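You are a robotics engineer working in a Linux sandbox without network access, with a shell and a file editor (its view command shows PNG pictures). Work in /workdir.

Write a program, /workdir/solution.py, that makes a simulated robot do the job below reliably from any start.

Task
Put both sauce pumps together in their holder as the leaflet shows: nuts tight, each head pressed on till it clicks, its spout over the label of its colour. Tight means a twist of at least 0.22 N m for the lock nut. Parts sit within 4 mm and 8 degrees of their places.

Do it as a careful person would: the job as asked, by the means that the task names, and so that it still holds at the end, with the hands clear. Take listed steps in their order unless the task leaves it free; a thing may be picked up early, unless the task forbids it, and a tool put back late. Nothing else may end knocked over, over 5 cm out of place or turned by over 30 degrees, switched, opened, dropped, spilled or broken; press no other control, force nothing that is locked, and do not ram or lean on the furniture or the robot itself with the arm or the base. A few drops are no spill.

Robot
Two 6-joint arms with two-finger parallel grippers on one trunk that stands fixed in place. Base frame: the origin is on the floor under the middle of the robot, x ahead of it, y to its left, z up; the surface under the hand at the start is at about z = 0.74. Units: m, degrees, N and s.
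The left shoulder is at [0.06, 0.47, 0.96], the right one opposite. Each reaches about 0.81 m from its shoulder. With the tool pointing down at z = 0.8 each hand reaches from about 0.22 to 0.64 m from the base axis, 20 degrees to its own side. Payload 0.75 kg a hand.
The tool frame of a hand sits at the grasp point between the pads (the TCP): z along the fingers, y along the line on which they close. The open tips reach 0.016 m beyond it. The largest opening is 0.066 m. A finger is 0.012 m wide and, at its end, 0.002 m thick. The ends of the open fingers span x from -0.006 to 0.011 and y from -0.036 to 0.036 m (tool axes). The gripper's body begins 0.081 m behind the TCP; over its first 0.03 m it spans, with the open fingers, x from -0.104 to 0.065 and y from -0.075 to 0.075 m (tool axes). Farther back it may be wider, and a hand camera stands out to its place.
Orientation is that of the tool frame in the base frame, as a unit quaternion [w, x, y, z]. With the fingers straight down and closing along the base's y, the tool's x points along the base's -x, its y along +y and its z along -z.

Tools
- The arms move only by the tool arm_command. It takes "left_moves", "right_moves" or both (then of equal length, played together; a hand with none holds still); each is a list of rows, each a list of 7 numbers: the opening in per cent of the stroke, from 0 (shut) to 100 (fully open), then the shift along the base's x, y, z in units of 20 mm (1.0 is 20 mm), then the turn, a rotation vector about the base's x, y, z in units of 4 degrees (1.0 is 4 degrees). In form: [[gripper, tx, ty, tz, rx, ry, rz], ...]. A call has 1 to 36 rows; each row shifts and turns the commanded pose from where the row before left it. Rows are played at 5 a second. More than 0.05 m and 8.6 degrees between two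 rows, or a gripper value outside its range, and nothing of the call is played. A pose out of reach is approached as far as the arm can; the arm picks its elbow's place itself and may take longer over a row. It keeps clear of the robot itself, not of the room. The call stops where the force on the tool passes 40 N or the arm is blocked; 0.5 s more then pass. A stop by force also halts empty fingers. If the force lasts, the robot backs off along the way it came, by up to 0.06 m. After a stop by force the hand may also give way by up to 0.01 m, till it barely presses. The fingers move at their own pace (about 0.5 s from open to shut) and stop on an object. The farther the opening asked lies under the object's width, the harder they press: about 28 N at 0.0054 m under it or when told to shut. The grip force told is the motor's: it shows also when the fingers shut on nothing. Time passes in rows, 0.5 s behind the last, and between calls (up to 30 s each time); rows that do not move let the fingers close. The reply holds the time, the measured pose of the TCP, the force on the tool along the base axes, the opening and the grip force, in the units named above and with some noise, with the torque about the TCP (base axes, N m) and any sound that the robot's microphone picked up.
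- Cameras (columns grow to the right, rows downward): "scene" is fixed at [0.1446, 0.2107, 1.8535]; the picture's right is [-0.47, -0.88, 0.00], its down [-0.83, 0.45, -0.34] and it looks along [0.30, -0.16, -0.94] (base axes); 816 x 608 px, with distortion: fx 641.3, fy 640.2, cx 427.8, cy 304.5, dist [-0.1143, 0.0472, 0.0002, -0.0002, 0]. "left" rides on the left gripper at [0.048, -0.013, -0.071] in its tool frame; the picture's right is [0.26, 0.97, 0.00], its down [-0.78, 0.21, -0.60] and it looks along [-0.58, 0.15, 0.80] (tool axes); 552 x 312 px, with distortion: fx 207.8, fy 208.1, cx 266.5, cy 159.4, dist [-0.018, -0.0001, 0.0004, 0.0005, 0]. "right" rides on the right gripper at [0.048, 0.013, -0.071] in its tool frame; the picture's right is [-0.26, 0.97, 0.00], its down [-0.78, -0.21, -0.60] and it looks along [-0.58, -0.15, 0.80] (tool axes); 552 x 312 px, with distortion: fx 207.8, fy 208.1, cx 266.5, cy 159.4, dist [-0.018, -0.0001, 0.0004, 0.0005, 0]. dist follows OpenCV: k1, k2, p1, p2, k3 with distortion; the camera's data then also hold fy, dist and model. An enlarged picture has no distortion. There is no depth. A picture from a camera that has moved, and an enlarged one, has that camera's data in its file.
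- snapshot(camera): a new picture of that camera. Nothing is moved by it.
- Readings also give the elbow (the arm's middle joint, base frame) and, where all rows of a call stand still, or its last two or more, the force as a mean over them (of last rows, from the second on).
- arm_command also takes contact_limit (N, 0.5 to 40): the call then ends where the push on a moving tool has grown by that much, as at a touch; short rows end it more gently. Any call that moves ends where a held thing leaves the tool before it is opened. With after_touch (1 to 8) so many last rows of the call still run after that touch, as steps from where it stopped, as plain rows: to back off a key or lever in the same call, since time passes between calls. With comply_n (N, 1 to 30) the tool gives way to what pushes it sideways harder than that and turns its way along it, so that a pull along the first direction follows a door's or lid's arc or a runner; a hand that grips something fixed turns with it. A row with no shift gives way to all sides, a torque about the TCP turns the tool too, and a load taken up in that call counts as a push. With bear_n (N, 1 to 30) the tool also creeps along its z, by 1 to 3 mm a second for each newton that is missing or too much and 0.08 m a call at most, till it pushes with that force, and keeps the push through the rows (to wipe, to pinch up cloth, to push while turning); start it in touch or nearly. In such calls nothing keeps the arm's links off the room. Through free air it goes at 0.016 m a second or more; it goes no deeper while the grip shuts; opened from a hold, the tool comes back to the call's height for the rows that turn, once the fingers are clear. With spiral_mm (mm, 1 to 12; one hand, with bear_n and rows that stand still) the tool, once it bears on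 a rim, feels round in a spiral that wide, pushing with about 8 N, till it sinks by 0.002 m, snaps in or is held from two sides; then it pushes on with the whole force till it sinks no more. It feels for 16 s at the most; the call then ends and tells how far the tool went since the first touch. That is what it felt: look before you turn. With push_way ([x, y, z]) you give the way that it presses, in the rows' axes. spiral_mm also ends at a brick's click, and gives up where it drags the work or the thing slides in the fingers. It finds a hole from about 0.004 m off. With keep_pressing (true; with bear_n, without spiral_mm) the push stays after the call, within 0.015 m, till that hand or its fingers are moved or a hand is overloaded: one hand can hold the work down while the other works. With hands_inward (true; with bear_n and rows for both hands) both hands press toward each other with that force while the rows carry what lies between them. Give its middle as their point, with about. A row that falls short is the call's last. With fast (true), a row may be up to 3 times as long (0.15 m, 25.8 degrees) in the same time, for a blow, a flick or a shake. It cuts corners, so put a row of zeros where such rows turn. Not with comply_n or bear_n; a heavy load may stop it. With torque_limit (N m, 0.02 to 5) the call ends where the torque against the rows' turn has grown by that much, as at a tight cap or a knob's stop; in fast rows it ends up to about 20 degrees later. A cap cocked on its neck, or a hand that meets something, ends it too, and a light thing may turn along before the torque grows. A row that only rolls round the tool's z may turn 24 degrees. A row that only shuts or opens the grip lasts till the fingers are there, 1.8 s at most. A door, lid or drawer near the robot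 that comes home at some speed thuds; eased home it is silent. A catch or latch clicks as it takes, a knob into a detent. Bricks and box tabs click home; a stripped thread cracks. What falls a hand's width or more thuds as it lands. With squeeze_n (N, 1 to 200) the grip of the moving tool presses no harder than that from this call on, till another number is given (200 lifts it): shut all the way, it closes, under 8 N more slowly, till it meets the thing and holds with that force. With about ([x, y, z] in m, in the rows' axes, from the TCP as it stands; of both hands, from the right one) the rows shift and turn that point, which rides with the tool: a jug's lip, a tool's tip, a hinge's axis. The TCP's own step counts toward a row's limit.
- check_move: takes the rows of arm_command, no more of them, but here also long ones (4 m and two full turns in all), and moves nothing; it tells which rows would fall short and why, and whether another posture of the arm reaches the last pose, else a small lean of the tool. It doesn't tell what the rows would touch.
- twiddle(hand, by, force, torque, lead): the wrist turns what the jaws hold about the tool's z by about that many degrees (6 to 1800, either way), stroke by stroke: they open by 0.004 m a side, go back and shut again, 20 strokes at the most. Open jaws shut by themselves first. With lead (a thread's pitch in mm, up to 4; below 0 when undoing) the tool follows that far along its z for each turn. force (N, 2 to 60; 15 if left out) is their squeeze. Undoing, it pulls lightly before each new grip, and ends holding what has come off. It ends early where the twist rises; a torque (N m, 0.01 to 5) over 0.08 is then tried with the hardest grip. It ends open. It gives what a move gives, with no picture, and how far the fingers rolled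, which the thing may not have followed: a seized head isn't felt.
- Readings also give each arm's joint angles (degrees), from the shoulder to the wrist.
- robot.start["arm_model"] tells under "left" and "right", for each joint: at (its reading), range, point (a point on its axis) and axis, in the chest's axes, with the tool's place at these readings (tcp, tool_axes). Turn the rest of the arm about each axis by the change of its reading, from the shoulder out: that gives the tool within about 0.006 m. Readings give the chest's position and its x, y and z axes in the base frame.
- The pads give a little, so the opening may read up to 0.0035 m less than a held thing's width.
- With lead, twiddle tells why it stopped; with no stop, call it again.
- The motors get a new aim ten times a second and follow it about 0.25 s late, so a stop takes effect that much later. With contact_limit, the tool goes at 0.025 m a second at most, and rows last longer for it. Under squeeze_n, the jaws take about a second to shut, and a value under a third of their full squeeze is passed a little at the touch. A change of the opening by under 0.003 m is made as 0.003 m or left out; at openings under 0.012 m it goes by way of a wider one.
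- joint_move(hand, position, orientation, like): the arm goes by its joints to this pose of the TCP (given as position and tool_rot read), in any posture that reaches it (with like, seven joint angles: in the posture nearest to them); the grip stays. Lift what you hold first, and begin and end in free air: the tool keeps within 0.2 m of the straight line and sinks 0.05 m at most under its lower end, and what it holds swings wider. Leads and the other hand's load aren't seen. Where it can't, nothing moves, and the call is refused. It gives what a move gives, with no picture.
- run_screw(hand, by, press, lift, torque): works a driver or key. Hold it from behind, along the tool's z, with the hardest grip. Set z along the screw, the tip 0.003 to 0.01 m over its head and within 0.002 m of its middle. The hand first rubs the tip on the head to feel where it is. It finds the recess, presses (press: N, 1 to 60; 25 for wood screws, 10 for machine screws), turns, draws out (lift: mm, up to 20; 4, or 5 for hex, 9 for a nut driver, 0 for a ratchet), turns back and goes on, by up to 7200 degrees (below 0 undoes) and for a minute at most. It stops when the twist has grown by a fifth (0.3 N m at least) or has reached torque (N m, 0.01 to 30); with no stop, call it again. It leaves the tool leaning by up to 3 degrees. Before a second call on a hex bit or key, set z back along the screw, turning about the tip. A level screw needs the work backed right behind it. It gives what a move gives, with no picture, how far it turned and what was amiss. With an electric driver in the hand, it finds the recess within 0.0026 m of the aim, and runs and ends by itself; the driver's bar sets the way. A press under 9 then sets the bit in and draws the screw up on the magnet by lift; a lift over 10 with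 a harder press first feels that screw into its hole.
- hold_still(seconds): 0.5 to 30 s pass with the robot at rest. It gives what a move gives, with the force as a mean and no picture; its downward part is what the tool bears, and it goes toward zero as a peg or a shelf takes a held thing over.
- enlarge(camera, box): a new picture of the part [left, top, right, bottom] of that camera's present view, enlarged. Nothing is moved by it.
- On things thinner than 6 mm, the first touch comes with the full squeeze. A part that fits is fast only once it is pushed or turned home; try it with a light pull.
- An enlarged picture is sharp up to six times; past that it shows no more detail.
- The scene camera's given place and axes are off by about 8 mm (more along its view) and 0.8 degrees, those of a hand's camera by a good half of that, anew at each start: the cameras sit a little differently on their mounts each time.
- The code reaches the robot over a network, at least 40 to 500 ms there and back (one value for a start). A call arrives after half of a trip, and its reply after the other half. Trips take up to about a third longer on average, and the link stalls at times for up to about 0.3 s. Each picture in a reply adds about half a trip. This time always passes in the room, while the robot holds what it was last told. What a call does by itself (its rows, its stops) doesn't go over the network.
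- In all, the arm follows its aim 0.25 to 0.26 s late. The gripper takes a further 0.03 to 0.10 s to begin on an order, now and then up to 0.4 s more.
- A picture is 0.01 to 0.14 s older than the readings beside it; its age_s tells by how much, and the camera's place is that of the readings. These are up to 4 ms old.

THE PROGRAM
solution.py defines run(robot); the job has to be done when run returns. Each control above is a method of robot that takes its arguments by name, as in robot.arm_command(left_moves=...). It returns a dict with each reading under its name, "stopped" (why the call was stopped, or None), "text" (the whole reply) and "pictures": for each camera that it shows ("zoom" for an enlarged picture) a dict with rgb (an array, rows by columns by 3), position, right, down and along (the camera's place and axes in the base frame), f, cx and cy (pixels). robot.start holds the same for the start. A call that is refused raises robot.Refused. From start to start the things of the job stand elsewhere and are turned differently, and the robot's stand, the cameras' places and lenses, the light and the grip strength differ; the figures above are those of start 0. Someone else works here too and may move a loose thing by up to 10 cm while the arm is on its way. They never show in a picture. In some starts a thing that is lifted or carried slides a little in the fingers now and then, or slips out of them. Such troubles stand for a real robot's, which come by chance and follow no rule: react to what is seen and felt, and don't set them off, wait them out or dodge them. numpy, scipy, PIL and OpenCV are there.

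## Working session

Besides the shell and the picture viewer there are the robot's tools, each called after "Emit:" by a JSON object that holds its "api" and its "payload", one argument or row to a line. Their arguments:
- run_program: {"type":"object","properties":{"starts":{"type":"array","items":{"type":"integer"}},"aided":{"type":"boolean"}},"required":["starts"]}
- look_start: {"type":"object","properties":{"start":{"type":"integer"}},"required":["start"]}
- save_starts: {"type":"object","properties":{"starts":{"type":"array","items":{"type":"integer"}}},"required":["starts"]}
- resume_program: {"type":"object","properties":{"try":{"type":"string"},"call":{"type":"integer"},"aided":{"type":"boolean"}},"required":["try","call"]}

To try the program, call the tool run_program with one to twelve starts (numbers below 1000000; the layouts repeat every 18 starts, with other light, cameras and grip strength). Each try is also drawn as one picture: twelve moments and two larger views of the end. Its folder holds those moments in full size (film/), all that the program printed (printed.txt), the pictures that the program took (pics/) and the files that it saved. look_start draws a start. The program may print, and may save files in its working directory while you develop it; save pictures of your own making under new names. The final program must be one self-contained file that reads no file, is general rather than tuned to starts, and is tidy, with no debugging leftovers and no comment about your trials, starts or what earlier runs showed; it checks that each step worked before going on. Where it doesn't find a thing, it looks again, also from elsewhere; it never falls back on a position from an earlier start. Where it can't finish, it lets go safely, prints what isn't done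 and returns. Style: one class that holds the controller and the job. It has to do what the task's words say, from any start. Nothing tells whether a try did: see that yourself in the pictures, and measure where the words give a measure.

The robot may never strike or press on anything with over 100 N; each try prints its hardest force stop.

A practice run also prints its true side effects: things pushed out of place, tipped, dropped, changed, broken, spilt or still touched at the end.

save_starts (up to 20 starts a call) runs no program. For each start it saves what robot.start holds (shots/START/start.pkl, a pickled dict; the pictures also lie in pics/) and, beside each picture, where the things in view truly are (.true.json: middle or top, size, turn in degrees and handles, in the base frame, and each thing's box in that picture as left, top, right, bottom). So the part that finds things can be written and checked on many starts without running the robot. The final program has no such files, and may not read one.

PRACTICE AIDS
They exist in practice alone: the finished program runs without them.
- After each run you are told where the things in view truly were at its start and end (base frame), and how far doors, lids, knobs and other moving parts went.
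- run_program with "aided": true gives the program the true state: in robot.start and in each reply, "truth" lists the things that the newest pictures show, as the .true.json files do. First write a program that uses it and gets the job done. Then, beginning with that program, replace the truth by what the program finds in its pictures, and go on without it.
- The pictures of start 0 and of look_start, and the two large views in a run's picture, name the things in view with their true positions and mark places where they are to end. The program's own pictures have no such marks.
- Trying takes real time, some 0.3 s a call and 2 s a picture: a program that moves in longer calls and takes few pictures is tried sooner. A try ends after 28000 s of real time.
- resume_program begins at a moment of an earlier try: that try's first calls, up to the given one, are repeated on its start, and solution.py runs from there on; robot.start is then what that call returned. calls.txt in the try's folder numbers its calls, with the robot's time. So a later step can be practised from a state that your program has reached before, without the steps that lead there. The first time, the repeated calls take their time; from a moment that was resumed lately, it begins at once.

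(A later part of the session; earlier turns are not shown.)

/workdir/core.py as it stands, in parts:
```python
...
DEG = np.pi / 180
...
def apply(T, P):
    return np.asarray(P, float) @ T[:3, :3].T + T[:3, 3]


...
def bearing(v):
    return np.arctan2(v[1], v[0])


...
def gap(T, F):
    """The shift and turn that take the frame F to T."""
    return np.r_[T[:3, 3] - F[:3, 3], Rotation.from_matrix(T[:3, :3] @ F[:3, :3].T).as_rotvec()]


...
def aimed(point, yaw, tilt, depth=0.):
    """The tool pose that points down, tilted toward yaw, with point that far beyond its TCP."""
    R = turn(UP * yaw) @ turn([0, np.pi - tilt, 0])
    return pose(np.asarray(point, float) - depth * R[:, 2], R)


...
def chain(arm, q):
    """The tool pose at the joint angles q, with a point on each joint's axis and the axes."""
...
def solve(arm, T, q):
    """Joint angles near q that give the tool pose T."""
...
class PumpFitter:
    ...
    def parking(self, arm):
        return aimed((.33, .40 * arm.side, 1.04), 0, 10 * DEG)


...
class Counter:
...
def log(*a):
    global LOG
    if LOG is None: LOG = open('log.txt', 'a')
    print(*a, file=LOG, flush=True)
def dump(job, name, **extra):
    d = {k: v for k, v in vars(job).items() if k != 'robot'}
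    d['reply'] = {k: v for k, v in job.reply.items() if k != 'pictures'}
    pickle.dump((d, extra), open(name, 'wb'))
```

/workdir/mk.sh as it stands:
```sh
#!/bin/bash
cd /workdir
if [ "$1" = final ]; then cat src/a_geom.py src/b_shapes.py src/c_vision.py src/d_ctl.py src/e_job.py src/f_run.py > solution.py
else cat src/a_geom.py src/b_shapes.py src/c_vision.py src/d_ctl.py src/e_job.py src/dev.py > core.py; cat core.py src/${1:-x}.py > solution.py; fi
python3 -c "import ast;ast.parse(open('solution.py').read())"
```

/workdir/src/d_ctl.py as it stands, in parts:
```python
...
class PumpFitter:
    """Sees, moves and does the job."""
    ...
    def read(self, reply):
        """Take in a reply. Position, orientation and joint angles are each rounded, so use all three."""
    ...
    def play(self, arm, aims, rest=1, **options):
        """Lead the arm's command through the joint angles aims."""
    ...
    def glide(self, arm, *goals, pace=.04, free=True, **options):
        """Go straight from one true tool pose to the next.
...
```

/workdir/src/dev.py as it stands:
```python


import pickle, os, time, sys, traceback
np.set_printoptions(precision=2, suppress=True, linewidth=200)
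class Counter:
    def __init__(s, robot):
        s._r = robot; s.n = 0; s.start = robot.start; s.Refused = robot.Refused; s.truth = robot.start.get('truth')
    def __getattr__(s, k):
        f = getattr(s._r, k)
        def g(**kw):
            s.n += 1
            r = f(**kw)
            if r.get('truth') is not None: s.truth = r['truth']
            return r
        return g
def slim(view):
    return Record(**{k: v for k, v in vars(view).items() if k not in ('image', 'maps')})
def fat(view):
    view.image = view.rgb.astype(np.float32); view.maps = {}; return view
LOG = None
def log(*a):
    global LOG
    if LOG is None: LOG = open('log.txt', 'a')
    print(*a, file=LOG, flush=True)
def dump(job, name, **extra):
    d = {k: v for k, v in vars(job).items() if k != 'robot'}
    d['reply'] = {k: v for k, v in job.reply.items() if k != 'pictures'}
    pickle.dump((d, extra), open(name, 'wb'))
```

```bash
cd /workdir; cat runs/013_start21/log.txt
```

```text
0 0 miss [ 2.89  2.34 -0.99] want [ 12.62  23.69  -4.86   3.29 -38.73 -17.6 ] err [-0.28 -0.83  0.95  0.72 -0.41 -0.73] band [1.39 0.58 1.33 0.05 0.05 0.05]
0 1 miss [-2.45 -1.9  -0.99] want [ 0.28  0.83 -0.95 -0.72  0.41  0.73] err [-0.07  0.29 -0.41  0.5  -0.31 -0.57] band [1.43 0.41 1.1  0.3  0.21 0.34]
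0 2 miss [2.35 2.9  6.21] want [ 0.07 -0.29  0.41 -0.5   0.31  0.57] err [-0.2   0.27  0.59  0.08  0.17 -0.36] band [1.52 0.56 0.81 0.33 0.15 0.45]
0 3 miss [-1.74 -2.89 -3.72] want [ 0.2  -0.27 -0.59 -0.08 -0.17  0.36] err [ 0.13  0.06 -0.68  0.3   0.16  0.23] band [1.48 0.58 0.57 0.33 0.25 0.38]
0 4 miss [-0.55  2.89  1.4 ] want [-0.13 -0.06  0.68 -0.3  -0.16 -0.23] err [-0.55 -0.09  0.43  0.7  -0.41 -0.73] band [1.2  0.55 0.41 0.62 0.1  0.05]
1 0 miss [0.18 0.68 1.42] want [-0.11 -0.16  0.75 -0.7  -0.52  0.73] err [-0.2   0.02  0.27  0.52 -0.29 -0.26] band [1.13 0.56 0.33 0.79 0.05 0.13]
1 1 miss [ 1.66 -2.54  0.51] want [ 0.2  -0.02 -0.27 -0.52  0.29  0.26] err [0.38 0.03 0.04 0.03 0.02 0.15] band [1.   0.56 0.34 0.8  0.05 0.09]
1 2 miss [-0.73  1.67 -0.08] want [-0.38 -0.03 -0.04 -0.03 -0.02 -0.15] err [-0.16 -0.01 -0.02 -0.28  0.09  0.38] band [0.95 0.56 0.34 0.8  0.05 0.24]
1 3 miss [ 0.44 -0.95 -0.38] want [ 0.16  0.01  0.02  0.28 -0.09 -0.38] err [ 0.1  -0.03 -0.04  0.13  0.04 -0.06] band [0.92 0.56 0.34 0.74 0.06 0.22]
1 4 miss [-0.61  0.55 -0.57] want [-0.1   0.03  0.04 -0.13 -0.04  0.06] err [ 0.03  0.01 -0.13 -0.49  0.13  0.53] band [0.93 0.56 0.34 0.59 0.06 0.22]
2 0 miss [ 0.95 -0.71 -0.14] want [ 1.3   5.81 -4.16  0.49 -1.66 -0.53] err [-0.01 -0.07  0.06  0.57  0.06 -0.36] band [0.94 0.59 0.37 0.18 0.11 0.05]
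2 1 miss [-0.77 -0.01  0.44] want [ 0.01  0.07 -0.06 -0.57 -0.06  0.36] err [-0.01  0.14 -0.1  -0.14 -0.06 -0.06] band [0.94 0.5  0.31 0.12 0.08 0.08]
2 2 miss [-0.88 -0.32  0.04] want [ 0.01 -0.14  0.1   0.14  0.06  0.06] err [-0.01  0.11 -0.09 -0.05 -0.15 -0.08] band [0.94 0.55 0.37 0.13 0.08 0.08]
2 3 miss [-0.36 -0.02  0.24] want [ 0.01 -0.11  0.09  0.05  0.15  0.08] err [-0.01  0.05  0.01 -0.04 -0.13 -0.08] band [0.94 0.57 0.36 0.13 0.16 0.08]
2 4 miss [0.06 0.09 0.26] want [ 0.01 -0.05 -0.01  0.04  0.13  0.08] err [-0.    0.04 -0.04 -0.01  0.09 -0.07] band [0.94 0.59 0.36 0.13 0.13 0.08]
0 0 miss [-0.02 -1.3   4.81] want [ 16.55  20.83 -40.01   0.01  14.09   0.07] err [ 0.07  0.55 -0.14  0.04 -0.04 -0.04] band [0.87 0.11 0.24 0.1  0.16 0.07]
0 1 miss [-1.02  0.42  4.61] want [-0.07 -0.55  0.14 -0.04  0.04  0.04] err [-0.06  0.58 -0.33 -0.16  0.39  0.34] band [0.84 0.44 0.44 0.1  0.16 0.07]
0 2 miss [-0.99 -0.36  3.93] want [ 0.06 -0.58  0.33  0.16 -0.39 -0.34] err [-0.09  0.55 -0.31  0.2   0.17 -0.19] band [0.91 0.61 0.55 0.05 0.25 0.05]
0 3 miss [-0.48 -1.16  3.51] want [ 0.09 -0.55  0.31 -0.2  -0.17  0.19] err [-0.01  0.51 -0.28  0.22  0.04 -0.17] band [0.91 0.73 0.62 0.18 0.27 0.16]
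0 4 miss [-0.66  1.26  6.03] want [ 0.01 -0.51  0.28 -0.22 -0.04  0.17] err [-0.04  0.4   0.26 -0.36 -0.06  0.45] band [0.91 0.83 0.56 0.07 0.27 0.05]
1 0 miss [ 1.39 -0.13  1.5 ] want [ 1.53 -1.21  4.8   0.36 -4.19 -0.45] err [ 0.08 -0.16  0.59  0.13 -0.5  -0.35] band [0.86 0.72 0.31 0.05 0.05 0.05]
1 1 miss [ 0.01  0.61 -0.4 ] want [-0.08  0.16 -0.59 -0.13  0.5   0.35] err [-0.03 -0.09  0.05 -0.02  0.08  0.26] band [0.84 0.76 0.34 0.05 0.05 0.05]
1 2 miss [-0.47 -0.17 -0.48] want [ 0.03  0.09 -0.05  0.02 -0.08 -0.26] err [-0.05 -0.11  0.23  0.11 -0.47 -0.3 ] band [0.87 0.81 0.43 0.05 0.05 0.05]
1 3 miss [ 1.08 -0.5   0.  ] want [ 0.05  0.11 -0.23 -0.11  0.47  0.3 ] err [ 0.03 -0.11  0.21  0.32 -0.16 -0.12] band [0.86 0.85 0.49 0.17 0.1  0.09]
1 4 miss [-0.5   0.93  3.  ] want [-0.03  0.11 -0.21 -0.32  0.16  0.12] err [-0.06  0.11  0.35 -0.14 -0.32  0.16] band [0.84 0.82 0.59 0.13 0.19 0.09]
2 0 miss [-1.8  -0.47  0.65] want [-1.89  2.27 -7.01  0.14  4.6  -0.16] err [-0.04  0.41 -0.59 -0.21  0.23  0.34] band [0.81 0.53 0.33 0.32 0.07 0.39]
2 1 miss [ 0.68 -1.2   2.55] want [ 0.04 -0.41  0.59  0.21 -0.23 -0.34] err [ 0.05  0.36 -0.26  0.31  0.25 -0.24] band [0.79 0.72 0.49 0.19 0.25 0.28]
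2 2 miss [-0.19  0.93  3.86] want [-0.05 -0.36  0.26 -0.31 -0.25  0.24] err [-0.    0.21  0.23 -0.28 -0.04  0.41] band [0.79 0.79 0.4  0.06 0.23 0.1 ]
2 3 miss [-0.52 -1.81 -1.14] want [ 0.   -0.21 -0.23  0.28  0.04 -0.41] err [ 0.04  0.15 -0.35  0.16 -0.14 -0.03] band [0.79 0.84 0.25 0.05 0.23 0.09]
2 4 miss [-1.3   1.72  1.56] want [-0.04 -0.15  0.35 -0.16  0.14  0.03] err [-0.24 -0.02  0.31  0.16 -0.26 -0.19] band [0.71 0.83 0.16 0.12 0.36 0.09]
```

```bash
cd /workdir; cat > src/x.py <<'EOF'
def run(robot):
    job = PumpFitter(Counter(robot)); rng = np.random.default_rng(0); out = []
    job.glide(job.left, job.parking(job.left))
    arm = job.right; arm.lag[:] = 0; aim = arm.q.copy()
    out.append((0, aim, arm.q, job.reply['t']))
    def go(t, n, tag):
        nonlocal aim
        s = np.arange(1, n + 1) / n; s = s * s * (3 - 2 * s)
        job.play(arm, list(aim + np.outer(s, t - aim)), rest=1); aim = t
        out.append((tag, aim, arm.q, job.reply['t']))
    for p, tilt in (((.45, -.25, .96), 30), ((.50, -.02, 1.0), 35), ((.36, -.4, .92), 10)):
        P = np.array(p); G = aimed(P, bearing(P - arm.points[1]), tilt * DEG); q0 = solve(arm, G, arm.q)
        go(q0, 25, 1)
        for i in range(8):
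            go(q0 + rng.choice([-1, 1], 6) * rng.uniform(.5, 2.2, 6) * DEG, 8, 2)
            d = np.sign(out[-1][1] - out[-2][1])
            go(aim + d * .2 * DEG, 4, 3)
    pickle.dump(out, open('fr.pkl', 'wb'))
EOF
./mk.sh
```

```text
(no output)
```

Emit:
{"api": "run_program", "payload": {
  "starts": [21]
}}

```text
start 21: the program ran to its end; ended at 117 s after 52 calls; force stops 0; side effects: none; picture: runs/014_start21/film.png
truly, at the start (base frame, m): sauce pump holder middle [0.444, 0.054, 0.787], turned 24.0 degrees; square sauce jar middle [0.578, 0.434, 0.8], turned -176.0 degrees; jar cover middle [0.36, 0.476, 0.76], turned 109.0 degrees; pump barrel middle [0.585, -0.141, 0.808], turned -90.0 degrees; pump plunger middle [0.596, -0.426, 0.79], turned -125.0 degrees; return spring middle [0.51, -0.141, 0.775], turned -90.0 degrees; valve ball middle [0.44, -0.141, 0.753], turned -90.0 degrees; portion collar middle [0.365, -0.141, 0.752], turned -90.0 degrees; square sauce jar middle [0.547, 0.324, 0.8], turned -88.0 degrees; jar cover middle [0.377, 0.324, 0.76], turned 94.0 degrees; pump barrel middle [0.585, -0.206, 0.808], turned -90.0 degrees; pump plunger middle [0.585, -0.341, 0.795], turned -90.0 degrees; return spring middle [0.51, -0.206, 0.775], turned -90.0 degrees; valve ball middle [0.44, -0.206, 0.753], turned -90.0 degrees; portion collar middle [0.365, -0.206, 0.752], turned -90.0 degrees; lock nut middle [0.5, -0.263, 0.757], turned -90.0 degrees
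truly, at the end (base frame, m): sauce pump holder middle [0.444, 0.054, 0.787], turned 24.0 degrees; square sauce jar middle [0.578, 0.434, 0.8], turned -176.0 degrees; jar cover middle [0.36, 0.476, 0.76], turned 109.0 degrees; pump barrel middle [0.585, -0.141, 0.808], turned -90.0 degrees; pump plunger middle [0.596, -0.426, 0.79], turned -125.0 degrees; return spring middle [0.51, -0.141, 0.775], turned -90.0 degrees; valve ball middle [0.44, -0.141, 0.753], turned -90.0 degrees; portion collar middle [0.365, -0.141, 0.752], turned -90.0 degrees; square sauce jar middle [0.547, 0.324, 0.8], turned -88.0 degrees; jar cover middle [0.377, 0.324, 0.76], turned 94.0 degrees; pump barrel middle [0.585, -0.206, 0.808], turned -90.0 degrees; pump plunger middle [0.585, -0.341, 0.795], turned -90.0 degrees; return spring middle [0.51, -0.206, 0.775], turned -90.0 degrees; valve ball middle [0.44, -0.206, 0.753], turned -90.0 degrees; portion collar middle [0.365, -0.206, 0.752], turned -90.0 degrees; lock nut middle [0.5, -0.263, 0.757], turned -90.0 degrees
```

```bash
cd /workdir; python3 - <<'EOF'
from core import *
o=pickle.load(open('runs/014_start21/fr.pkl','rb'))
for a,b in zip(o,o[1:]):
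    if b[0]==3: print('   +.2 got',(b[2]-a[2])/DEG*np.sign(b[1]-a[1]))
    else: print(b[0],'d',((b[1]-a[1])/DEG).round(1),'e',(b[1]-b[2])/DEG,end='' if b[0]==2 else '\n')
EOF
```

```text
1 d [ -9.5   2.9  20.9  -0.1 -54.6 -38.7] e [ 0.21  0.29  0.17 -1.28 -0.29  1.37]
2 d [ 0.5  1.9  2.1 -1.5 -1.7 -1.4] e [ 0.42  0.53  0.04 -1.06 -0.35  1.03]   +.2 got [0.16 0.39 0.23 0.2  0.69 0.09]
2 d [ 1.2 -1.5 -4.   2.5  3.9  0.2] e [ 0.52 -0.75 -1.16 -0.45  0.44  0.7 ]   +.2 got [ 0.28  0.01  0.8   0.96  0.72 -0.54]
2 d [-2.9 -2.   0.3 -2.5 -3.3 -1. ] e [ 0.26 -0.8  -0.35 -1.43  0.08  1.55]   +.2 got [ 0.4   0.03  0.06 -0.24  0.05  0.57]
2 d [2.6 3.  0.7 3.5 2.7 3.4] e [ 0.39  0.55 -0.47 -1.09  0.08  1.18]   +.2 got [ 0.22  0.17  0.1  -0.1   0.2   0.48]
2 d [-3.  -2.8  1.6 -0.4 -2.7 -0.1] e [ 0.2  -0.88 -0.18 -1.01 -0.01  0.93]   +.2 got [0.27 0.2  0.07 0.05 0.01 0.23]
2 d [ 0.7  3.6 -3.1 -2.2  3.3 -0.4] e [ 0.62  0.46 -1.03 -1.68  0.42  1.78]   +.2 got [ 0.23  0.2   0.34  0.36  0.45 -0.12]
2 d [ 2.3 -3.   2.6 -0.1 -1.4 -1.1] e [ 0.48 -0.95  0.13 -1.07 -0.1   1.05]   +.2 got [0.2  0.31 0.18 0.34 0.04 0.01]
2 d [-1.2  3.2  0.3  0.7  0.9  2.9] e [ 0.08  0.45  0.   -0.92  0.35  1.09]   +.2 got [ 0.28  0.08  0.47  0.44  0.11 -0.02]
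1 d [ 15.6  28.3 -53.6   0.5  14.9  -2.3] e [ 0.25  0.01 -0.9  -0.52  0.17  0.46]
2 d [-1.2 -1.6 -2.2  2.1 -1.3 -1.8] e [ 0.26 -1.5  -0.28 -1.02 -0.21  0.75]   +.2 got [ 0.22  0.02 -0.02  0.07  0.42  0.42]
2 d [ 0.2  0.   0.7 -0.2  0.8  3.7] e [ 0.22 -1.51 -0.61 -0.63  0.7   0.68]   +.2 got [ 0.12 -0.08  0.44  0.1   0.06  0.17]
2 d [ 3.   3.7  3.6 -1.1  2.6 -4. ] e [ 0.45  0.18 -0.9  -0.94  0.77  0.51]   +.2 got [0.28 0.41 0.12 0.31 0.7  0.22]
2 d [-4.  -0.3 -3.3 -2.  -3.6  0.1] e [ 0.38 -0.32 -0.67 -1.2   0.    1.16]   +.2 got [ 0.03 -0.02  0.38  0.37  0.32  0.46]
2 d [ 2.6 -3.6  1.7  3.4  0.1  4. ] e [ 0.26 -1.58 -0.61 -0.35  0.47  0.93]   +.2 got [ 0.14  0.29  0.28  0.69 -0.03  0.12]
2 d [-1.8  0.7 -2.9 -0.5  2.1 -3.2] e [ 0.12 -0.71 -1.05 -0.85  0.63  0.53]   +.2 got [ 0.16 -0.01  0.45 -0.02  0.54  0.28]
2 d [ 0.3  2.5  0.9 -3.1 -2.6  0.1] e [ 0.23  0.1  -0.78 -0.72  0.5   0.36]   +.2 got [0.13 0.09 0.5  0.14 0.48 0.19]
2 d [-1.3 -2.8 -0.2  3.6  3.6  1.5] e [ 0.07 -1.6  -1.23 -0.57  0.85  0.59]   +.2 got [0.12 0.14 0.2  0.1  0.59 0.11]
1 d [-30.2 -40.9  71.   -1.7  -4.2  -1. ] e [ 0.59 -0.25 -0.05 -1.09 -0.04  1.34]
2 d [ 1.9 -1.2 -1.9  0.5  1.1 -0.6] e [ 0.41 -0.23 -0.89 -0.51 -0.    0.58]   +.2 got [0.15 0.22 0.34 0.48 0.32 0.64]
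2 d [-4.2  2.1  4.1 -1.3 -0.2  2.1] e [ 0.37  0.74 -0.19 -0.83  0.09  1.18]   +.2 got [ 0.25 -0.03  0.2   0.01  0.02  0.1 ]
2 d [ 1.3 -1.9 -4.1  2.8  0.4 -0.3] e [ 0.34  0.13 -0.84 -0.35 -0.33  0.42]   +.2 got [0.05 0.02 0.32 0.26 0.04 0.42]
2 d [ 2.8  3.   3.8 -4.3 -3.6 -2.7] e [ 0.75  0.77  0.14 -0.8  -0.59  1.17]   +.2 got [ 0.76  0.17  0.41  0.54  0.41 -0.67]
2 d [-0.6 -0.4 -1.1  1.2  4.3  0.5] e [ 0.22  0.42 -1.06 -0.48  0.03  0.77]   +.2 got [ 0.2  -0.03  0.33  0.08  0.33 -0.01]
2 d [-0.  -0.9  1.6 -0.5 -1.7  3.1] e [ 0.17 -0.35 -0.16 -0.52 -0.18  0.57]   +.2 got [ 0.28  0.22  0.05  0.06 -0.05 -0.01]
2 d [-0.4  1.2 -1.5  3.2  1.2 -4.1] e [ 0.09  0.76 -0.99 -0.08  0.31 -0.11]   +.2 got [0.44 0.36 0.41 0.4  0.59 0.95]
2 d [-1.4 -3.  -0.  -3.4 -1.1  3.5] e [ 0.36 -0.34 -0.66 -0.74 -0.33  0.83]   +.2 got [ 0.3   0.25  0.14  0.04  0.22 -0.03]
```

```bash
cd /workdir; python3 - <<'EOF'
from core import *
o=pickle.load(open('runs/014_start21/fr.pkl','rb'))
st=pickle.load(open('shots/3/start.pkl','rb')); job=PumpFitter(Record(start=st)); arm=job.right
S=[1e3,1e3,1e3,57.3,57.3,57.3]
for a,b in zip(o[:36],o[1:]):
    A,B=chain(arm,b[1])[0],chain(arm,b[2])[0]
    w=gap(A,chain(arm,a[1])[0])*S
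    print(b[0],'cmd step',w.round(1),' cmd-act',gap(A,B)*S, 'wrist',(apply(A,[0,0,-.2])-apply(B,[0,0,-.2]))*1e3)
EOF
sed -n 1,12p runs/014_start21/calls.txt | cut -c1-400
```

```text
1 cmd step [112.4  -4.2 -97.2   8.4 -29.8  28.7]  cmd-act [ 0.48 -0.9  -2.91 -0.51 -0.08 -0.46] wrist [-0.16  1.34 -2.58]
2 cmd step [ -5.8  -2.  -24.7  -2.9   0.9   2.5]  cmd-act [-0.04  1.37 -3.73 -0.5  -0.04  0.02] wrist [-0.15  2.88 -3.4 ]
3 cmd step [-1.1  0.7 -2.5 -0.3  0.   0.5]  cmd-act [-1.33  0.98 -2.88 -0.68  0.17  0.16] wrist [-0.69  2.86 -2.11]
2 cmd step [ 0.9 17.5 30.8  2.8 -0.2 -0.1]  cmd-act [ 2.43  5.1  12.6   0.7  -1.29  0.09] wrist [-1.45  2.84 10.16]
3 cmd step [-0.7  1.9  2.5  0.3 -0.  -0. ]  cmd-act [ 2.21  2.31 11.05  0.46 -1.55 -0.35] wrist [-2.84  1.4   8.48]
2 cmd step [ 20.6 -20.4  19.7   0.   -5.7  -1.1]  cmd-act [ 1.4  -0.11  8.62  0.11 -1.17 -0.5 ] wrist [-2.45  0.44  6.51]
3 cmd step [ 0.5 -2.   0.6 -0.2 -0.3  0. ]  cmd-act [ 0.81  0.38  9.37  0.01 -1.44 -0.44] wrist [-3.74  1.12  6.87]
2 cmd step [-23.2  18.3 -33.1   1.1   8.   -1.7]  cmd-act [ 1.42  1.72 -1.47 -0.46 -0.06 -0.19] wrist [ 1.05  3.41 -1.13]
3 cmd step [-2.5  0.8 -3.1 -0.1  0.7 -0.1]  cmd-act [ 0.72  1.83 -2.31 -0.41  0.11 -0.09] wrist [ 0.97  3.23 -1.79]
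2 cmd step [ 12.2 -21.   16.4   1.6  -3.6  -2.8]  cmd-act [ 1.   -0.02  7.96  0.11 -1.14 -0.18] wrist [-2.57 -0.05  6.1 ]
3 cmd step [ 0.5 -1.9  0.6 -0.2 -0.3  0. ]  cmd-act [ 0.82  0.11  7.43  0.02 -1.25 -0.08] wrist [-3.    0.18  5.46]
2 cmd step [  5.    3.5 -13.6  -3.7   2.3   1.9]  cmd-act [ 2.95  3.04  2.3  -0.54 -0.46 -0.25] wrist [1.33 5.07 2.06]
3 cmd step [-0.2  1.2 -0.6 -0.3  0.   0.5]  cmd-act [ 2.97  3.15  1.87 -0.48 -0.58 -0.08] wrist [1.13 4.77 1.42]
2 cmd step [-17.   10.7   8.8   0.4  -1.8   3.3]  cmd-act [-1.04  1.12  6.67  0.07 -1.03  0.01] wrist [-4.18  0.88  5.09]
3 cmd step [-1.   0.8  0.6 -0.1 -0.3  0.5]  cmd-act [-0.88  1.56  5.95  0.13 -1.04  0.12] wrist [-3.95  0.99  4.31]
2 cmd step [ -0.6  -9.5 -28.1  -0.6   4.8  -4.1]  cmd-act [-0.45 -1.77 -3.93 -0.7   0.51 -0.48] wrist [ 0.8   1.05 -2.73]
3 cmd step [-1.  -1.9 -3.  -0.1  0.6 -0.5]  cmd-act [ 0.51 -1.14 -3.25 -0.77  0.4  -0.49] wrist [ 1.4   1.93 -2.17]
1 cmd step [ 63.4 233.1  68.9   5.9  -8.7  17.3]  cmd-act [ 0.77  2.57  6.1   0.33 -0.7  -0.1 ] wrist [-1.38  1.74  4.66]
2 cmd step [11.3  0.3 36.1  4.3 -2.8  0.1]  cmd-act [-0.36 -0.27 19.14  0.98 -1.79 -0.34] wrist [-5.76 -2.43 14.88]
3 cmd step [ 1.8 -0.7  4.2  0.5 -0.4 -0.1]  cmd-act [-1.04 -0.05 22.32  1.29 -1.72 -0.48] wrist [-6.45 -2.8  17.62]
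2 cmd step [-4.1 -1.4 -6.9  0.4  2.6 -2.6]  cmd-act [-1.9  -0.82 19.68  0.83 -1.15 -0.29] wrist [-5.48 -2.66 16.66]
3 cmd step [-1.8  0.6 -4.2 -0.5  0.4  0. ]  cmd-act [-1.81  0.05 18.03  0.64 -1.08 -0.23] wrist [-5.14 -1.39 15.45]
2 cmd step [-33.2   7.8 -71.7  -9.5   4.5   6.4]  cmd-act [-0.97  2.18  2.89 -0.5  -0.46  0.13] wrist [-2.22  3.58  3.03]
3 cmd step [-2.1  0.  -3.9 -0.6  0.2  0.4]  cmd-act [ 0.38  2.7   5.44  0.04 -0.81  0.01] wrist [-2.12  2.58  4.53]
2 cmd step [ 50.8 -18.7  32.9   3.8  -6.4  -3.9]  cmd-act [ 0.82  2.14  8.47  0.3  -1.1  -0.48] wrist [-2.98  1.98  6.45]
3 cmd step [ 2.7 -1.2  4.1  0.4 -0.5 -0.3]  cmd-act [ 1.02  0.37  9.45  0.27 -1.03 -0.45] wrist [-2.52  0.28  7.54]
2 cmd step [-32.6  21.3  27.3   5.4   2.8  -0.7]  cmd-act [-1.98  0.8  20.79  1.36 -1.03 -0.45] wrist [-5.56 -2.39 17.24]
3 cmd step [-2.9  0.9  0.3  0.1  0.4  0. ]  cmd-act [-1.8   0.12 19.81  0.88 -1.17 -0.42] wrist [-5.74 -1.77 16.82]
2 cmd step [ 17.5 -12.9   9.   -1.6  -1.9   0.8]  cmd-act [ 1.01 -0.43 14.08  0.4  -1.16 -0.29] wrist [-2.67 -1.14 11.81]
3 cmd step [ 2.1 -1.8 -1.2 -0.4 -0.1 -0. ]  cmd-act [ 2.07 -0.85 10.61  0.19 -1.2  -0.4 ] wrist [-1.89 -0.8   8.61]
2 cmd step [  8.7   1.1 -29.2  -2.8  -1.6   0.3]  cmd-act [ 0.32  1.19  3.55 -0.24 -0.49 -0.03] wrist [-1.09  1.9   3.14]
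3 cmd step [-1.1  1.3 -3.3 -0.2  0.1  0.1]  cmd-act [ 0.1   1.76  3.9  -0.34 -0.46  0.03] wrist [-1.15  2.67  3.68]
2 cmd step [ -5.1 -11.8  25.2   2.8   3.5  -2.7]  cmd-act [ 0.45 -0.59 24.63  1.18 -1.58 -0.37] wrist [-4.62 -3.46 20.77]
3 cmd step [ 1.  -1.3  3.3  0.4  0.1 -0.4]  cmd-act [ 1.6  -0.41 26.08  1.59 -1.81 -0.54] wrist [-4.37 -4.23 21.31]
1 cmd step [-152.8 -363.6 -102.3  -14.2   22.   -28.4]  cmd-act [ 0.51  0.38  1.59 -0.63 -0.48 -0.19] wrist [-1.16  2.64  1.42]
2 cmd step [ 5.  13.4 15.9  0.8 -1.9  2.3]  cmd-act [ 4.9   2.19  6.02 -0.04 -1.17  0.07] wrist [0.91 2.27 5.26]
1 4.2 s arm_command
2 10.0 s arm_command
3 12.4 s arm_command
4 13.9 s arm_command
5 16.3 s arm_command
6 17.9 s arm_command
7 20.3 s arm_command
8 21.9 s arm_command
9 24.3 s arm_command
10 25.9 s arm_command
11 28.2 s arm_command
12 29.8 s arm_command
```

```bash
cd /workdir; cat > src/x.py <<'EOF'
def run(robot):
    job = PumpFitter(Counter(robot)); arm = job.right
    P = np.array((.48, -.47, .98)); G = aimed(P, 0, 30 * DEG)
    job.glide(arm, G); S = np.array([1e3, 1e3, 1e3, 57.3, 57.3, 57.3])
    z = G[:3, 2]
    for name, step, n in (('roll', np.r_[0, 0, 0, z * .12], 12), ('rollback', np.r_[0, 0, 0, -z * .12], 12), ('y', np.r_[0, .3, 0, 0, 0, 0], 16), ('yback', np.r_[0, -.3, 0, 0, 0, 0], 20), ('rz', np.r_[0, 0, 0, 0, 0, .12], 16), ('ry', np.r_[0, 0, 0, 0, .12, 0], 16)):
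        T0 = chain(arm, arm.q)[0]; q0 = arm.q; log(name)
        for k in range(n):
            job.read(robot.arm_command(right_moves=[[100, *(step[:3] / 20).tolist(), *(step[3:] / 4).tolist()]]))
            log(k + 1, gap(chain(arm, arm.q)[0], T0) * S, (arm.q - q0) / DEG)
EOF
./mk.sh
```

```text
(no output)
```

Emit:
{"api": "run_program", "payload": {
  "starts": [21]
}}

```text
start 21: the program ran to its end; ended at 77 s after 93 calls; force stops 0; side effects: none; picture: runs/015_start21/film.png
truly, at the start (base frame, m): sauce pump holder middle [0.444, 0.054, 0.787], turned 24.0 degrees; square sauce jar middle [0.578, 0.434, 0.8], turned -176.0 degrees; jar cover middle [0.36, 0.476, 0.76], turned 109.0 degrees; pump barrel middle [0.585, -0.141, 0.808], turned -90.0 degrees; pump plunger middle [0.596, -0.426, 0.79], turned -125.0 degrees; return spring middle [0.51, -0.141, 0.775], turned -90.0 degrees; valve ball middle [0.44, -0.141, 0.753], turned -90.0 degrees; portion collar middle [0.365, -0.141, 0.752], turned -90.0 degrees; square sauce jar middle [0.547, 0.324, 0.8], turned -88.0 degrees; jar cover middle [0.377, 0.324, 0.76], turned 94.0 degrees; pump barrel middle [0.585, -0.206, 0.808], turned -90.0 degrees; pump plunger middle [0.585, -0.341, 0.795], turned -90.0 degrees; return spring middle [0.51, -0.206, 0.775], turned -90.0 degrees; valve ball middle [0.44, -0.206, 0.753], turned -90.0 degrees; portion collar middle [0.365, -0.206, 0.752], turned -90.0 degrees; lock nut middle [0.5, -0.263, 0.757], turned -90.0 degrees
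truly, at the end (base frame, m): sauce pump holder middle [0.444, 0.054, 0.787], turned 24.0 degrees; square sauce jar middle [0.578, 0.434, 0.8], turned -176.0 degrees; jar cover middle [0.36, 0.476, 0.76], turned 109.0 degrees; pump barrel middle [0.585, -0.141, 0.808], turned -90.0 degrees; pump plunger middle [0.596, -0.426, 0.79], turned -125.0 degrees; return spring middle [0.51, -0.141, 0.775], turned -90.0 degrees; valve ball middle [0.44, -0.141, 0.753], turned -90.0 degrees; portion collar middle [0.365, -0.141, 0.752], turned -90.0 degrees; square sauce jar middle [0.547, 0.324, 0.8], turned -88.0 degrees; jar cover middle [0.377, 0.324, 0.76], turned 94.0 degrees; pump barrel middle [0.585, -0.206, 0.808], turned -90.0 degrees; pump plunger middle [0.585, -0.341, 0.795], turned -90.0 degrees; return spring middle [0.51, -0.206, 0.775], turned -90.0 degrees; valve ball middle [0.44, -0.206, 0.753], turned -90.0 degrees; portion collar middle [0.365, -0.206, 0.752], turned -90.0 degrees; lock nut middle [0.5, -0.263, 0.757], turned -90.0 degrees
```

```bash
cd /workdir; sed 's/  */ /g; s/\[ /[/g' runs/015_start21/log.txt
```

```text
roll
1 [0. 0. 0.09 0. -0.01 0. ] [-0. -0.01 -0. -0. 0.01 0. ]
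2 [0.05 -0.04 0.22 0. 0. 0. ] [-0.01 -0.01 -0.04 0.01 0.05 -0.02]
3 [-0.34 -0.04 0.12 0. 0.1 0. ] [-0.01 -0.03 -0.03 0.01 0.16 -0.02]
4 [-0.24 -0.03 0.4 0.04 0.07 -0.01] [-0.03 -0.04 -0.06 0.07 0.17 -0.05]
5 [-0.3 0.68 0.24 0.37 0.09 -0.2 ] [-0.02 -0.03 -0.04 0.38 0.16 0.04]
6 [-0.2 0.68 0.43 0.37 0.06 -0.2 ] [-0.02 -0.04 -0.06 0.38 0.16 0.04]
7 [-0.11 0.68 0.62 0.37 0.04 -0.2 ] [-0.02 -0.05 -0.08 0.38 0.17 0.04]
8 [-0.11 0.68 0.72 0.37 0.03 -0.2 ] [-0.02 -0.06 -0.09 0.38 0.18 0.04]
9 [0.19 0.59 1.31 0.37 -0.07 -0.2 ] [-0.03 -0.09 -0.13 0.38 0.15 0.03]
10 [0.07 0.5 1.3 0.6 0. -0.63] [-0.04 -0.08 -0.17 0.37 0.25 0.52]
11 [0.19 0.5 1.5 0.6 -0. -0.63] [-0.04 -0.08 -0.21 0.37 0.29 0.52]
12 [0.28 0.4 1.7 0.79 -0.02 -1.05] [-0.04 -0.09 -0.24 0.3 0.29 1.03]
rollback
1 [0.11 -0. 0.12 -0. -0.05 -0. ] [0. -0.01 0. -0. -0.04 -0. ]
2 [0.02 -0.09 0.21 -0.01 -0.05 -0.01] [-0.01 -0.03 0.01 -0. -0.03 -0. ]
3 [0.02 -0.09 0.4 -0.01 -0.07 -0.01] [-0.01 -0.05 0. -0. -0.01 -0. ]
4 [0.89 -0.21 0.66 -0.16 -0.34 0.59] [-0.13 -0.03 0.01 0.35 -0.31 -0.99]
5 [1.08 -0.31 0.84 -0.17 -0.41 0.58] [-0.14 -0.03 0.01 0.35 -0.37 -0.99]
6 [0.78 -0.9 0.73 -0.33 -0.31 0.52] [-0.14 -0.04 -0. 0.07 -0.26 -0.8 ]
7 [0.78 -0.9 0.73 -0.33 -0.31 0.52] [-0.14 -0.04 -0. 0.07 -0.26 -0.8 ]
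8 [0.78 -0.9 0.83 -0.33 -0.32 0.52] [-0.14 -0.05 -0. 0.07 -0.25 -0.8 ]
9 [0.78 -0.9 0.83 -0.33 -0.32 0.52] [-0.14 -0.05 -0. 0.07 -0.25 -0.8 ]
10 [0.5 -0.79 0.74 -0.65 -0.26 1.13] [-0.13 -0.07 0.01 0.09 -0.18 -1.5 ]
11 [0.5 -0.79 0.84 -0.65 -0.27 1.13] [-0.13 -0.08 0. 0.09 -0.18 -1.5 ]
12 [0.53 -0.79 0.94 -0.65 -0.26 1.14] [-0.13 -0.08 -0.02 0.09 -0.14 -1.5 ]
y
1 [0. 0. 0.09 0. -0.01 0. ] [-0. -0.01 -0. -0. 0.01 0. ]
2 [0.08 -0.01 0.11 0.05 0.02 -0.09] [0. 0.01 -0.05 -0. 0.05 0.11]
3 [-0.01 -0.01 0.2 0.05 0.02 -0.09] [0. -0.01 -0.04 -0. 0.07 0.11]
4 [-0.01 -0.01 0.2 0.05 0.02 -0.09] [0. -0.01 -0.04 -0. 0.07 0.11]
5 [0.08 -0.01 0.3 0.05 0. -0.09] [0. -0.01 -0.06 -0. 0.07 0.11]
6 [0.08 -0.01 0.3 0.05 0. -0.09] [0. -0.01 -0.06 -0. 0.07 0.11]
7 [-0.01 0.6 0.11 0.08 0.03 -0.12] [0.1 0. -0.03 -0.05 0.06 0.27]
8 [-0.11 1.39 -0.08 0.09 0.05 -0.11] [0.24 0.01 -0.01 -0.15 0.05 0.47]
9 [-0.1 1.39 0.01 0.09 0.05 -0.11] [0.24 -0. -0.02 -0.15 0.06 0.47]
10 [-0.71 2.18 -0.01 0.1 0.23 -0.11] [0.37 -0.03 -0.04 -0.25 0.3 0.66]
11 [-0.62 2.29 0.08 0.06 0.22 -0.09] [0.41 -0.03 -0.06 -0.31 0.3 0.7 ]
12 [-0.52 2.29 0.27 0.06 0.19 -0.09] [0.41 -0.03 -0.08 -0.31 0.3 0.7 ]
13 [-0.5 2.39 0.39 0.06 0.14 -0.08] [0.42 -0.06 -0.06 -0.31 0.26 0.71]
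14 [-0.39 2.39 0.4 0.06 0.16 -0.08] [0.42 -0.03 -0.1 -0.31 0.28 0.71]
15 [-0.48 3.98 0.4 0.12 0.16 -0.17] [0.7 -0.05 -0.09 -0.52 0.28 1.22]
16 [-0.39 3.98 0.5 0.12 0.15 -0.17] [0.7 -0.04 -0.11 -0.52 0.28 1.22]
yback
1 [0. 0.09 0.09 0.01 -0.01 0.01] [0.01 -0.01 -0. 0. 0.01 0. ]
2 [0.09 0.09 0.19 0.01 -0.02 0.01] [0.01 -0.01 -0.02 0. 0.01 0. ]
3 [0.09 0.11 0.29 -0.04 -0.03 0.06] [0.02 -0.02 -0.03 -0.02 0.01 -0.04]
4 [0.19 0.09 0.38 0.01 -0.05 0.01] [0.01 -0.01 -0.05 0. 0.01 0. ]
5 [0.32 -0.39 0.6 -0.11 -0.09 0.15] [-0.06 -0.02 -0.07 0.01 0.01 -0.24]
6 [0.32 -0.39 0.7 -0.11 -0.1 0.15] [-0.06 -0.03 -0.07 0.01 0.01 -0.24]
7 [0.48 -1.4 0.72 -0.09 -0.12 0.15] [-0.25 -0.02 -0.09 0.19 -0.01 -0.55]
8 [0.48 -1.78 0.72 -0.16 -0.12 0.25] [-0.31 -0.02 -0.09 0.21 -0.01 -0.73]
9 [0.39 -1.79 0.72 -0.12 -0.11 0.2 ] [-0.32 -0.03 -0.07 0.24 -0. -0.69]
10 [0.36 -1.91 0.71 -0.11 -0.13 0.19] [-0.34 -0.04 -0.05 0.25 -0.03 -0.7 ]
11 [0.36 -2.08 0.71 -0.13 -0.13 0.21] [-0.37 -0.04 -0.05 0.27 -0.03 -0.78]
12 [0.36 -2.09 0.71 -0.09 -0.13 0.16] [-0.38 -0.04 -0.05 0.29 -0.03 -0.74]
13 [0.36 -2.09 0.71 -0.09 -0.13 0.16] [-0.38 -0.04 -0.05 0.29 -0.03 -0.74]
14 [0.57 -3.2 0.91 -0.11 -0.15 0.17] [-0.57 -0.03 -0.11 0.42 -0. -1.02]
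15 [0.57 -3.2 1.01 -0.11 -0.16 0.17] [-0.57 -0.04 -0.11 0.42 0. -1.02]
16 [0.57 -3.39 1.01 -0.09 -0.16 0.18] [-0.61 -0.04 -0.11 0.5 0. -1.12]
17 [0.66 -3.39 1.1 -0.09 -0.17 0.18] [-0.61 -0.03 -0.13 0.5 0. -1.12]
18 [0.66 -3.41 1.1 -0.08 -0.17 0.17] [-0.62 -0.03 -0.13 0.51 0. -1.13]
19 [0.66 -3.88 1.01 -0.15 -0.16 0.23] [-0.68 -0.02 -0.13 0.5 -0. -1.26]
20 [0.66 -3.98 1.01 -0.08 -0.16 0.16] [-0.72 -0.02 -0.13 0.57 -0. -1.25]
rz
1 [0. 0. 0. 0. 0. 0.] [0. 0. 0. 0. 0. 0.]
2 [0. 0. 0. 0. 0. 0.] [0. 0. 0. 0. 0. 0.]
3 [0.71 -0.2 0.39 0.1 -0.27 0.64] [-0.29 -0. 0.02 0.88 -0.25 -1.45]
4 [0.62 -0.61 0.39 -0.06 -0.26 0.72] [-0.3 -0.02 0.03 0.72 -0.25 -1.48]
5 [0.62 -0.7 0.29 -0.1 -0.25 0.69] [-0.28 -0.01 0.04 0.63 -0.26 -1.39]
6 [0.5 -0.71 0.18 -0.11 -0.26 0.72] [-0.29 -0.02 0.08 0.66 -0.28 -1.45]
7 [0.41 -0.71 0.18 -0.11 -0.25 0.72] [-0.29 -0.04 0.09 0.66 -0.28 -1.45]
8 [0.41 -0.71 0.09 -0.11 -0.24 0.72] [-0.29 -0.03 0.1 0.66 -0.28 -1.45]
9 [0.41 -0.51 0.09 -0.34 -0.26 1.24] [-0.29 -0.03 0.1 0.74 -0.29 -2.07]
10 [0.41 -0.51 0.09 -0.34 -0.26 1.24] [-0.29 -0.03 0.1 0.74 -0.29 -2.07]
11 [0.32 -0.6 -0. -0.35 -0.24 1.23] [-0.3 -0.03 0.12 0.73 -0.29 -2.08]
12 [0.32 -0.6 -0. -0.35 -0.24 1.23] [-0.3 -0.03 0.12 0.73 -0.29 -2.08]
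13 [0.41 -1.44 0.18 0.1 -0.3 1.76] [-0.85 -0.03 0.11 2.21 -0.27 -3.95]
14 [0.41 -1.71 0.18 -0.07 -0.3 1.87] [-0.84 -0.03 0.1 2.05 -0.26 -3.99]
15 [0.31 -1.83 0.08 -0.04 -0.27 1.67] [-0.82 -0.03 0.11 1.91 -0.26 -3.69]
16 [0.32 -1.71 0.08 -0.05 -0.27 1.68] [-0.8 -0.03 0.11 1.9 -0.26 -3.67]
ry
1 [-0.03 0. -0.1 -0. -0.01 -0. ] [0. -0. 0.03 0. -0.04 -0. ]
2 [-0.12 0. -0.01 -0. -0.01 -0. ] [-0. -0.03 0.04 0. -0.02 -0. ]
3 [-1.51 0.9 -0.88 0.02 0.42 0.48] [0. -0.02 0.05 0.36 0.42 -0.68]
4 [-1.39 0.9 -0.77 0.02 0.43 0.49] [0. -0. 0.01 0.36 0.45 -0.68]
5 [-1.3 0.9 -0.68 0.02 0.41 0.49] [0. -0. -0. 0.36 0.44 -0.68]
6 [-2.81 1. -1.68 0.04 0.95 0.51] [0. 0.03 -0.01 0.35 0.96 -0.67]
7 [-2.72 1. -1.49 0.04 0.92 0.51] [0. 0.02 -0.04 0.35 0.97 -0.67]
8 [-2.6 1. -1.39 0.04 0.93 0.51] [0. 0.03 -0.08 0.35 1. -0.67]
9 [-2.5 1.12 -1.18 0.07 0.87 0.58] [-0.01 0.02 -0.08 0.45 0.97 -0.81]
10 [-2.51 0.71 -0.39 0.08 1.2 0.24] [0.02 0.09 -0.44 0.13 1.56 -0.21]
11 [-2.42 0.61 -0.2 0.07 1.18 0.23] [0. 0.09 -0.46 0.13 1.57 -0.22]
12 [-2.05 0.71 -0.62 0.09 1.45 0.25] [0.01 0.3 -0.72 0.13 1.88 -0.21]
13 [-1.84 0.71 -0.42 0.09 1.44 0.25] [0.01 0.32 -0.78 0.13 1.91 -0.21]
14 [-1.72 0.71 -0.31 0.09 1.44 0.25] [0.01 0.34 -0.82 0.13 1.94 -0.21]
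15 [-1.59 0.68 -0.22 0.1 1.41 0.25] [0. 0.34 -0.83 0.14 1.91 -0.22]
16 [-2.4 0.68 -0.5 0.11 1.7 0.26] [-0. 0.34 -0.87 0.14 2.24 -0.22]
```

```bash
cd /workdir
cat > src/x.py <<'EOF'
def run(robot):
    job = PumpFitter(Counter(robot)); arm = job.right
    P = np.array((.48, -.47, .98)); G = aimed(P, 0, 30 * DEG)
    S = np.array([1e3, 1e3, 1e3, 57.3, 57.3, 57.3]); z = G[:3, 2]
    for tn, tick in (('roll', np.r_[0, 0, 0, z * .8]), ('z', np.r_[0, 0, 2.5, 0, 0, 0]), ('z6', np.r_[0, 0, 6, 0, 0, 0])):
        job.glide(arm, G)
        for name, step, n in (('y', np.r_[0, .3, 0, 0, 0, 0], 12), ('rz', np.r_[0, 0, 0, 0, 0, -.12], 12)):
            def row(s): return [100, *(s[:3] / 20).tolist(), *(s[3:] / 4).tolist()]
            job.read(robot.arm_command(right_moves=[row(step * 4)] * 4))
            T0 = chain(arm, arm.q)[0]; q0 = arm.q; E = []
            for k in range(n):
                job.read(robot.arm_command(right_moves=[row(step + tick), row(-tick), row(-tick), row(tick)]))
                E.append(gap(chain(arm, arm.q)[0], T0) * S - step * (k + 1))
            E = np.array(E); log(tn, name, 'std', E.std(0)); log('  y ', E[:, 1]); log('  x ', E[:, 0]); log('  rz', E[:, 5])
EOF
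./mk.sh
```

```text
(no output)
```

Emit:
{"api": "run_program", "payload": {
  "starts": [21]
}}

```text
start 21: the program ran to its end; ended at 117 s after 81 calls; force stops 0; side effects: none; picture: runs/016_start21/film.png
truly, at the start (base frame, m): sauce pump holder middle [0.444, 0.054, 0.787], turned 24.0 degrees; square sauce jar middle [0.578, 0.434, 0.8], turned -176.0 degrees; jar cover middle [0.36, 0.476, 0.76], turned 109.0 degrees; pump barrel middle [0.585, -0.141, 0.808], turned -90.0 degrees; pump plunger middle [0.596, -0.426, 0.79], turned -125.0 degrees; return spring middle [0.51, -0.141, 0.775], turned -90.0 degrees; valve ball middle [0.44, -0.141, 0.753], turned -90.0 degrees; portion collar middle [0.365, -0.141, 0.752], turned -90.0 degrees; square sauce jar middle [0.547, 0.324, 0.8], turned -88.0 degrees; jar cover middle [0.377, 0.324, 0.76], turned 94.0 degrees; pump barrel middle [0.585, -0.206, 0.808], turned -90.0 degrees; pump plunger middle [0.585, -0.341, 0.795], turned -90.0 degrees; return spring middle [0.51, -0.206, 0.775], turned -90.0 degrees; valve ball middle [0.44, -0.206, 0.753], turned -90.0 degrees; portion collar middle [0.365, -0.206, 0.752], turned -90.0 degrees; lock nut middle [0.5, -0.263, 0.757], turned -90.0 degrees
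truly, at the end (base frame, m): sauce pump holder middle [0.444, 0.054, 0.787], turned 24.0 degrees; square sauce jar middle [0.578, 0.434, 0.8], turned -176.0 degrees; jar cover middle [0.36, 0.476, 0.76], turned 109.0 degrees; pump barrel middle [0.585, -0.141, 0.808], turned -90.0 degrees; pump plunger middle [0.596, -0.426, 0.79], turned -125.0 degrees; return spring middle [0.51, -0.141, 0.775], turned -90.0 degrees; valve ball middle [0.44, -0.141, 0.753], turned -90.0 degrees; portion collar middle [0.365, -0.141, 0.752], turned -90.0 degrees; square sauce jar middle [0.547, 0.324, 0.8], turned -88.0 degrees; jar cover middle [0.377, 0.324, 0.76], turned 94.0 degrees; pump barrel middle [0.585, -0.206, 0.808], turned -90.0 degrees; pump plunger middle [0.585, -0.341, 0.795], turned -90.0 degrees; return spring middle [0.51, -0.206, 0.775], turned -90.0 degrees; valve ball middle [0.44, -0.206, 0.753], turned -90.0 degrees; portion collar middle [0.365, -0.206, 0.752], turned -90.0 degrees; lock nut middle [0.5, -0.263, 0.757], turned -90.0 degrees
```

```bash
cd /workdir; cat runs/016_start21/log.txt
```

```text
roll y std [0.42 0.41 0.55 0.08 0.13 0.13]
  y  [-0.47 -0.08  0.76  0.54  0.05  1.16  0.64  0.73  0.42  0.42  0.53  0.44]
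  x  [0.41 1.45 1.53 1.53 1.43 1.52 1.52 0.89 2.01 1.41 0.7  1.51]
  rz [ 0.08  0.28  0.05  0.14  0.1   0.29  0.13  0.15  0.2   0.28  0.42 -0.07]
roll rz std [0.23 0.4  0.27 0.11 0.08 0.18]
  y  [ 0.09  0.51  0.11  0.29  0.58  0.3   1.19 -0.   -0.19  0.69  0.91  0.81]
  x  [ 0.02  0.2   0.41  0.62  0.76  0.59  0.46 -0.    0.27  0.22  0.3   0.21]
  rz [-0.09 -0.31 -0.08 -0.4   0.03 -0.32  0.07 -0.2  -0.35 -0.35  0.03  0.11]
z y std [0.32 0.31 0.55 0.04 0.1  0.04]
  y  [-0.69 -0.23 -0.33 -0.53 -0.83  0.07 -0.23 -0.11  0.19 -0.23 -0.51  0.1 ]
  x  [-1.28 -1.41 -1.42 -1.12 -1.39 -1.31 -1.21 -0.57 -0.48 -0.69 -0.91 -1.09]
  rz [-0.06 -0.14 -0.08 -0.07 -0.07 -0.08 -0.07 -0.11 -0.06 -0.02 -0.2  -0.1 ]
z rz std [0.58 0.64 0.35 0.08 0.21 0.16]
  y  [-0.2   0.7   1.71  1.21  0.99  0.98  0.89  0.21 -0.07 -0.6   0.11  0.21]
  x  [-0.23  0.19  0.32  0.01  1.01  1.21  0.81 -0.7  -0.14  0.18 -0.5  -0.41]
  rz [0.08 0.22 0.46 0.65 0.28 0.4  0.51 0.21 0.18 0.19 0.3  0.43]
z6 y std [0.44 0.29 0.55 0.02 0.11 0.06]
  y  [ 0.92  0.6   0.3   0.09  0.59  0.41  0.31  0.8   0.68  0.37  0.18 -0.12]
  x  [-0.48  0.24  0.03  0.13  0.92  0.8   0.81  0.84  0.21 -0.24  0.63  0.52]
  rz [-0.13 -0.08 -0.07 -0.08  0.03 -0.05 -0.11 -0.1  -0.08 -0.06  0.04  0.04]
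z6 rz std [0.65 0.43 0.91 0.12 0.15 0.13]
  y  [0.5  1.49 1.3  1.7  1.32 0.99 1.27 1.28 1.67 0.18 1.07 1.37]
  x  [ 0.61  0.52  0.39  1.73 -0.27 -0.4   0.27 -0.51  0.41 -0.89 -0.09  0.11]
  rz [-0.15 -0.04 -0.24  0.1   0.17 -0.28 -0.2  -0.03  0.05 -0.18 -0.16 -0.13]
```

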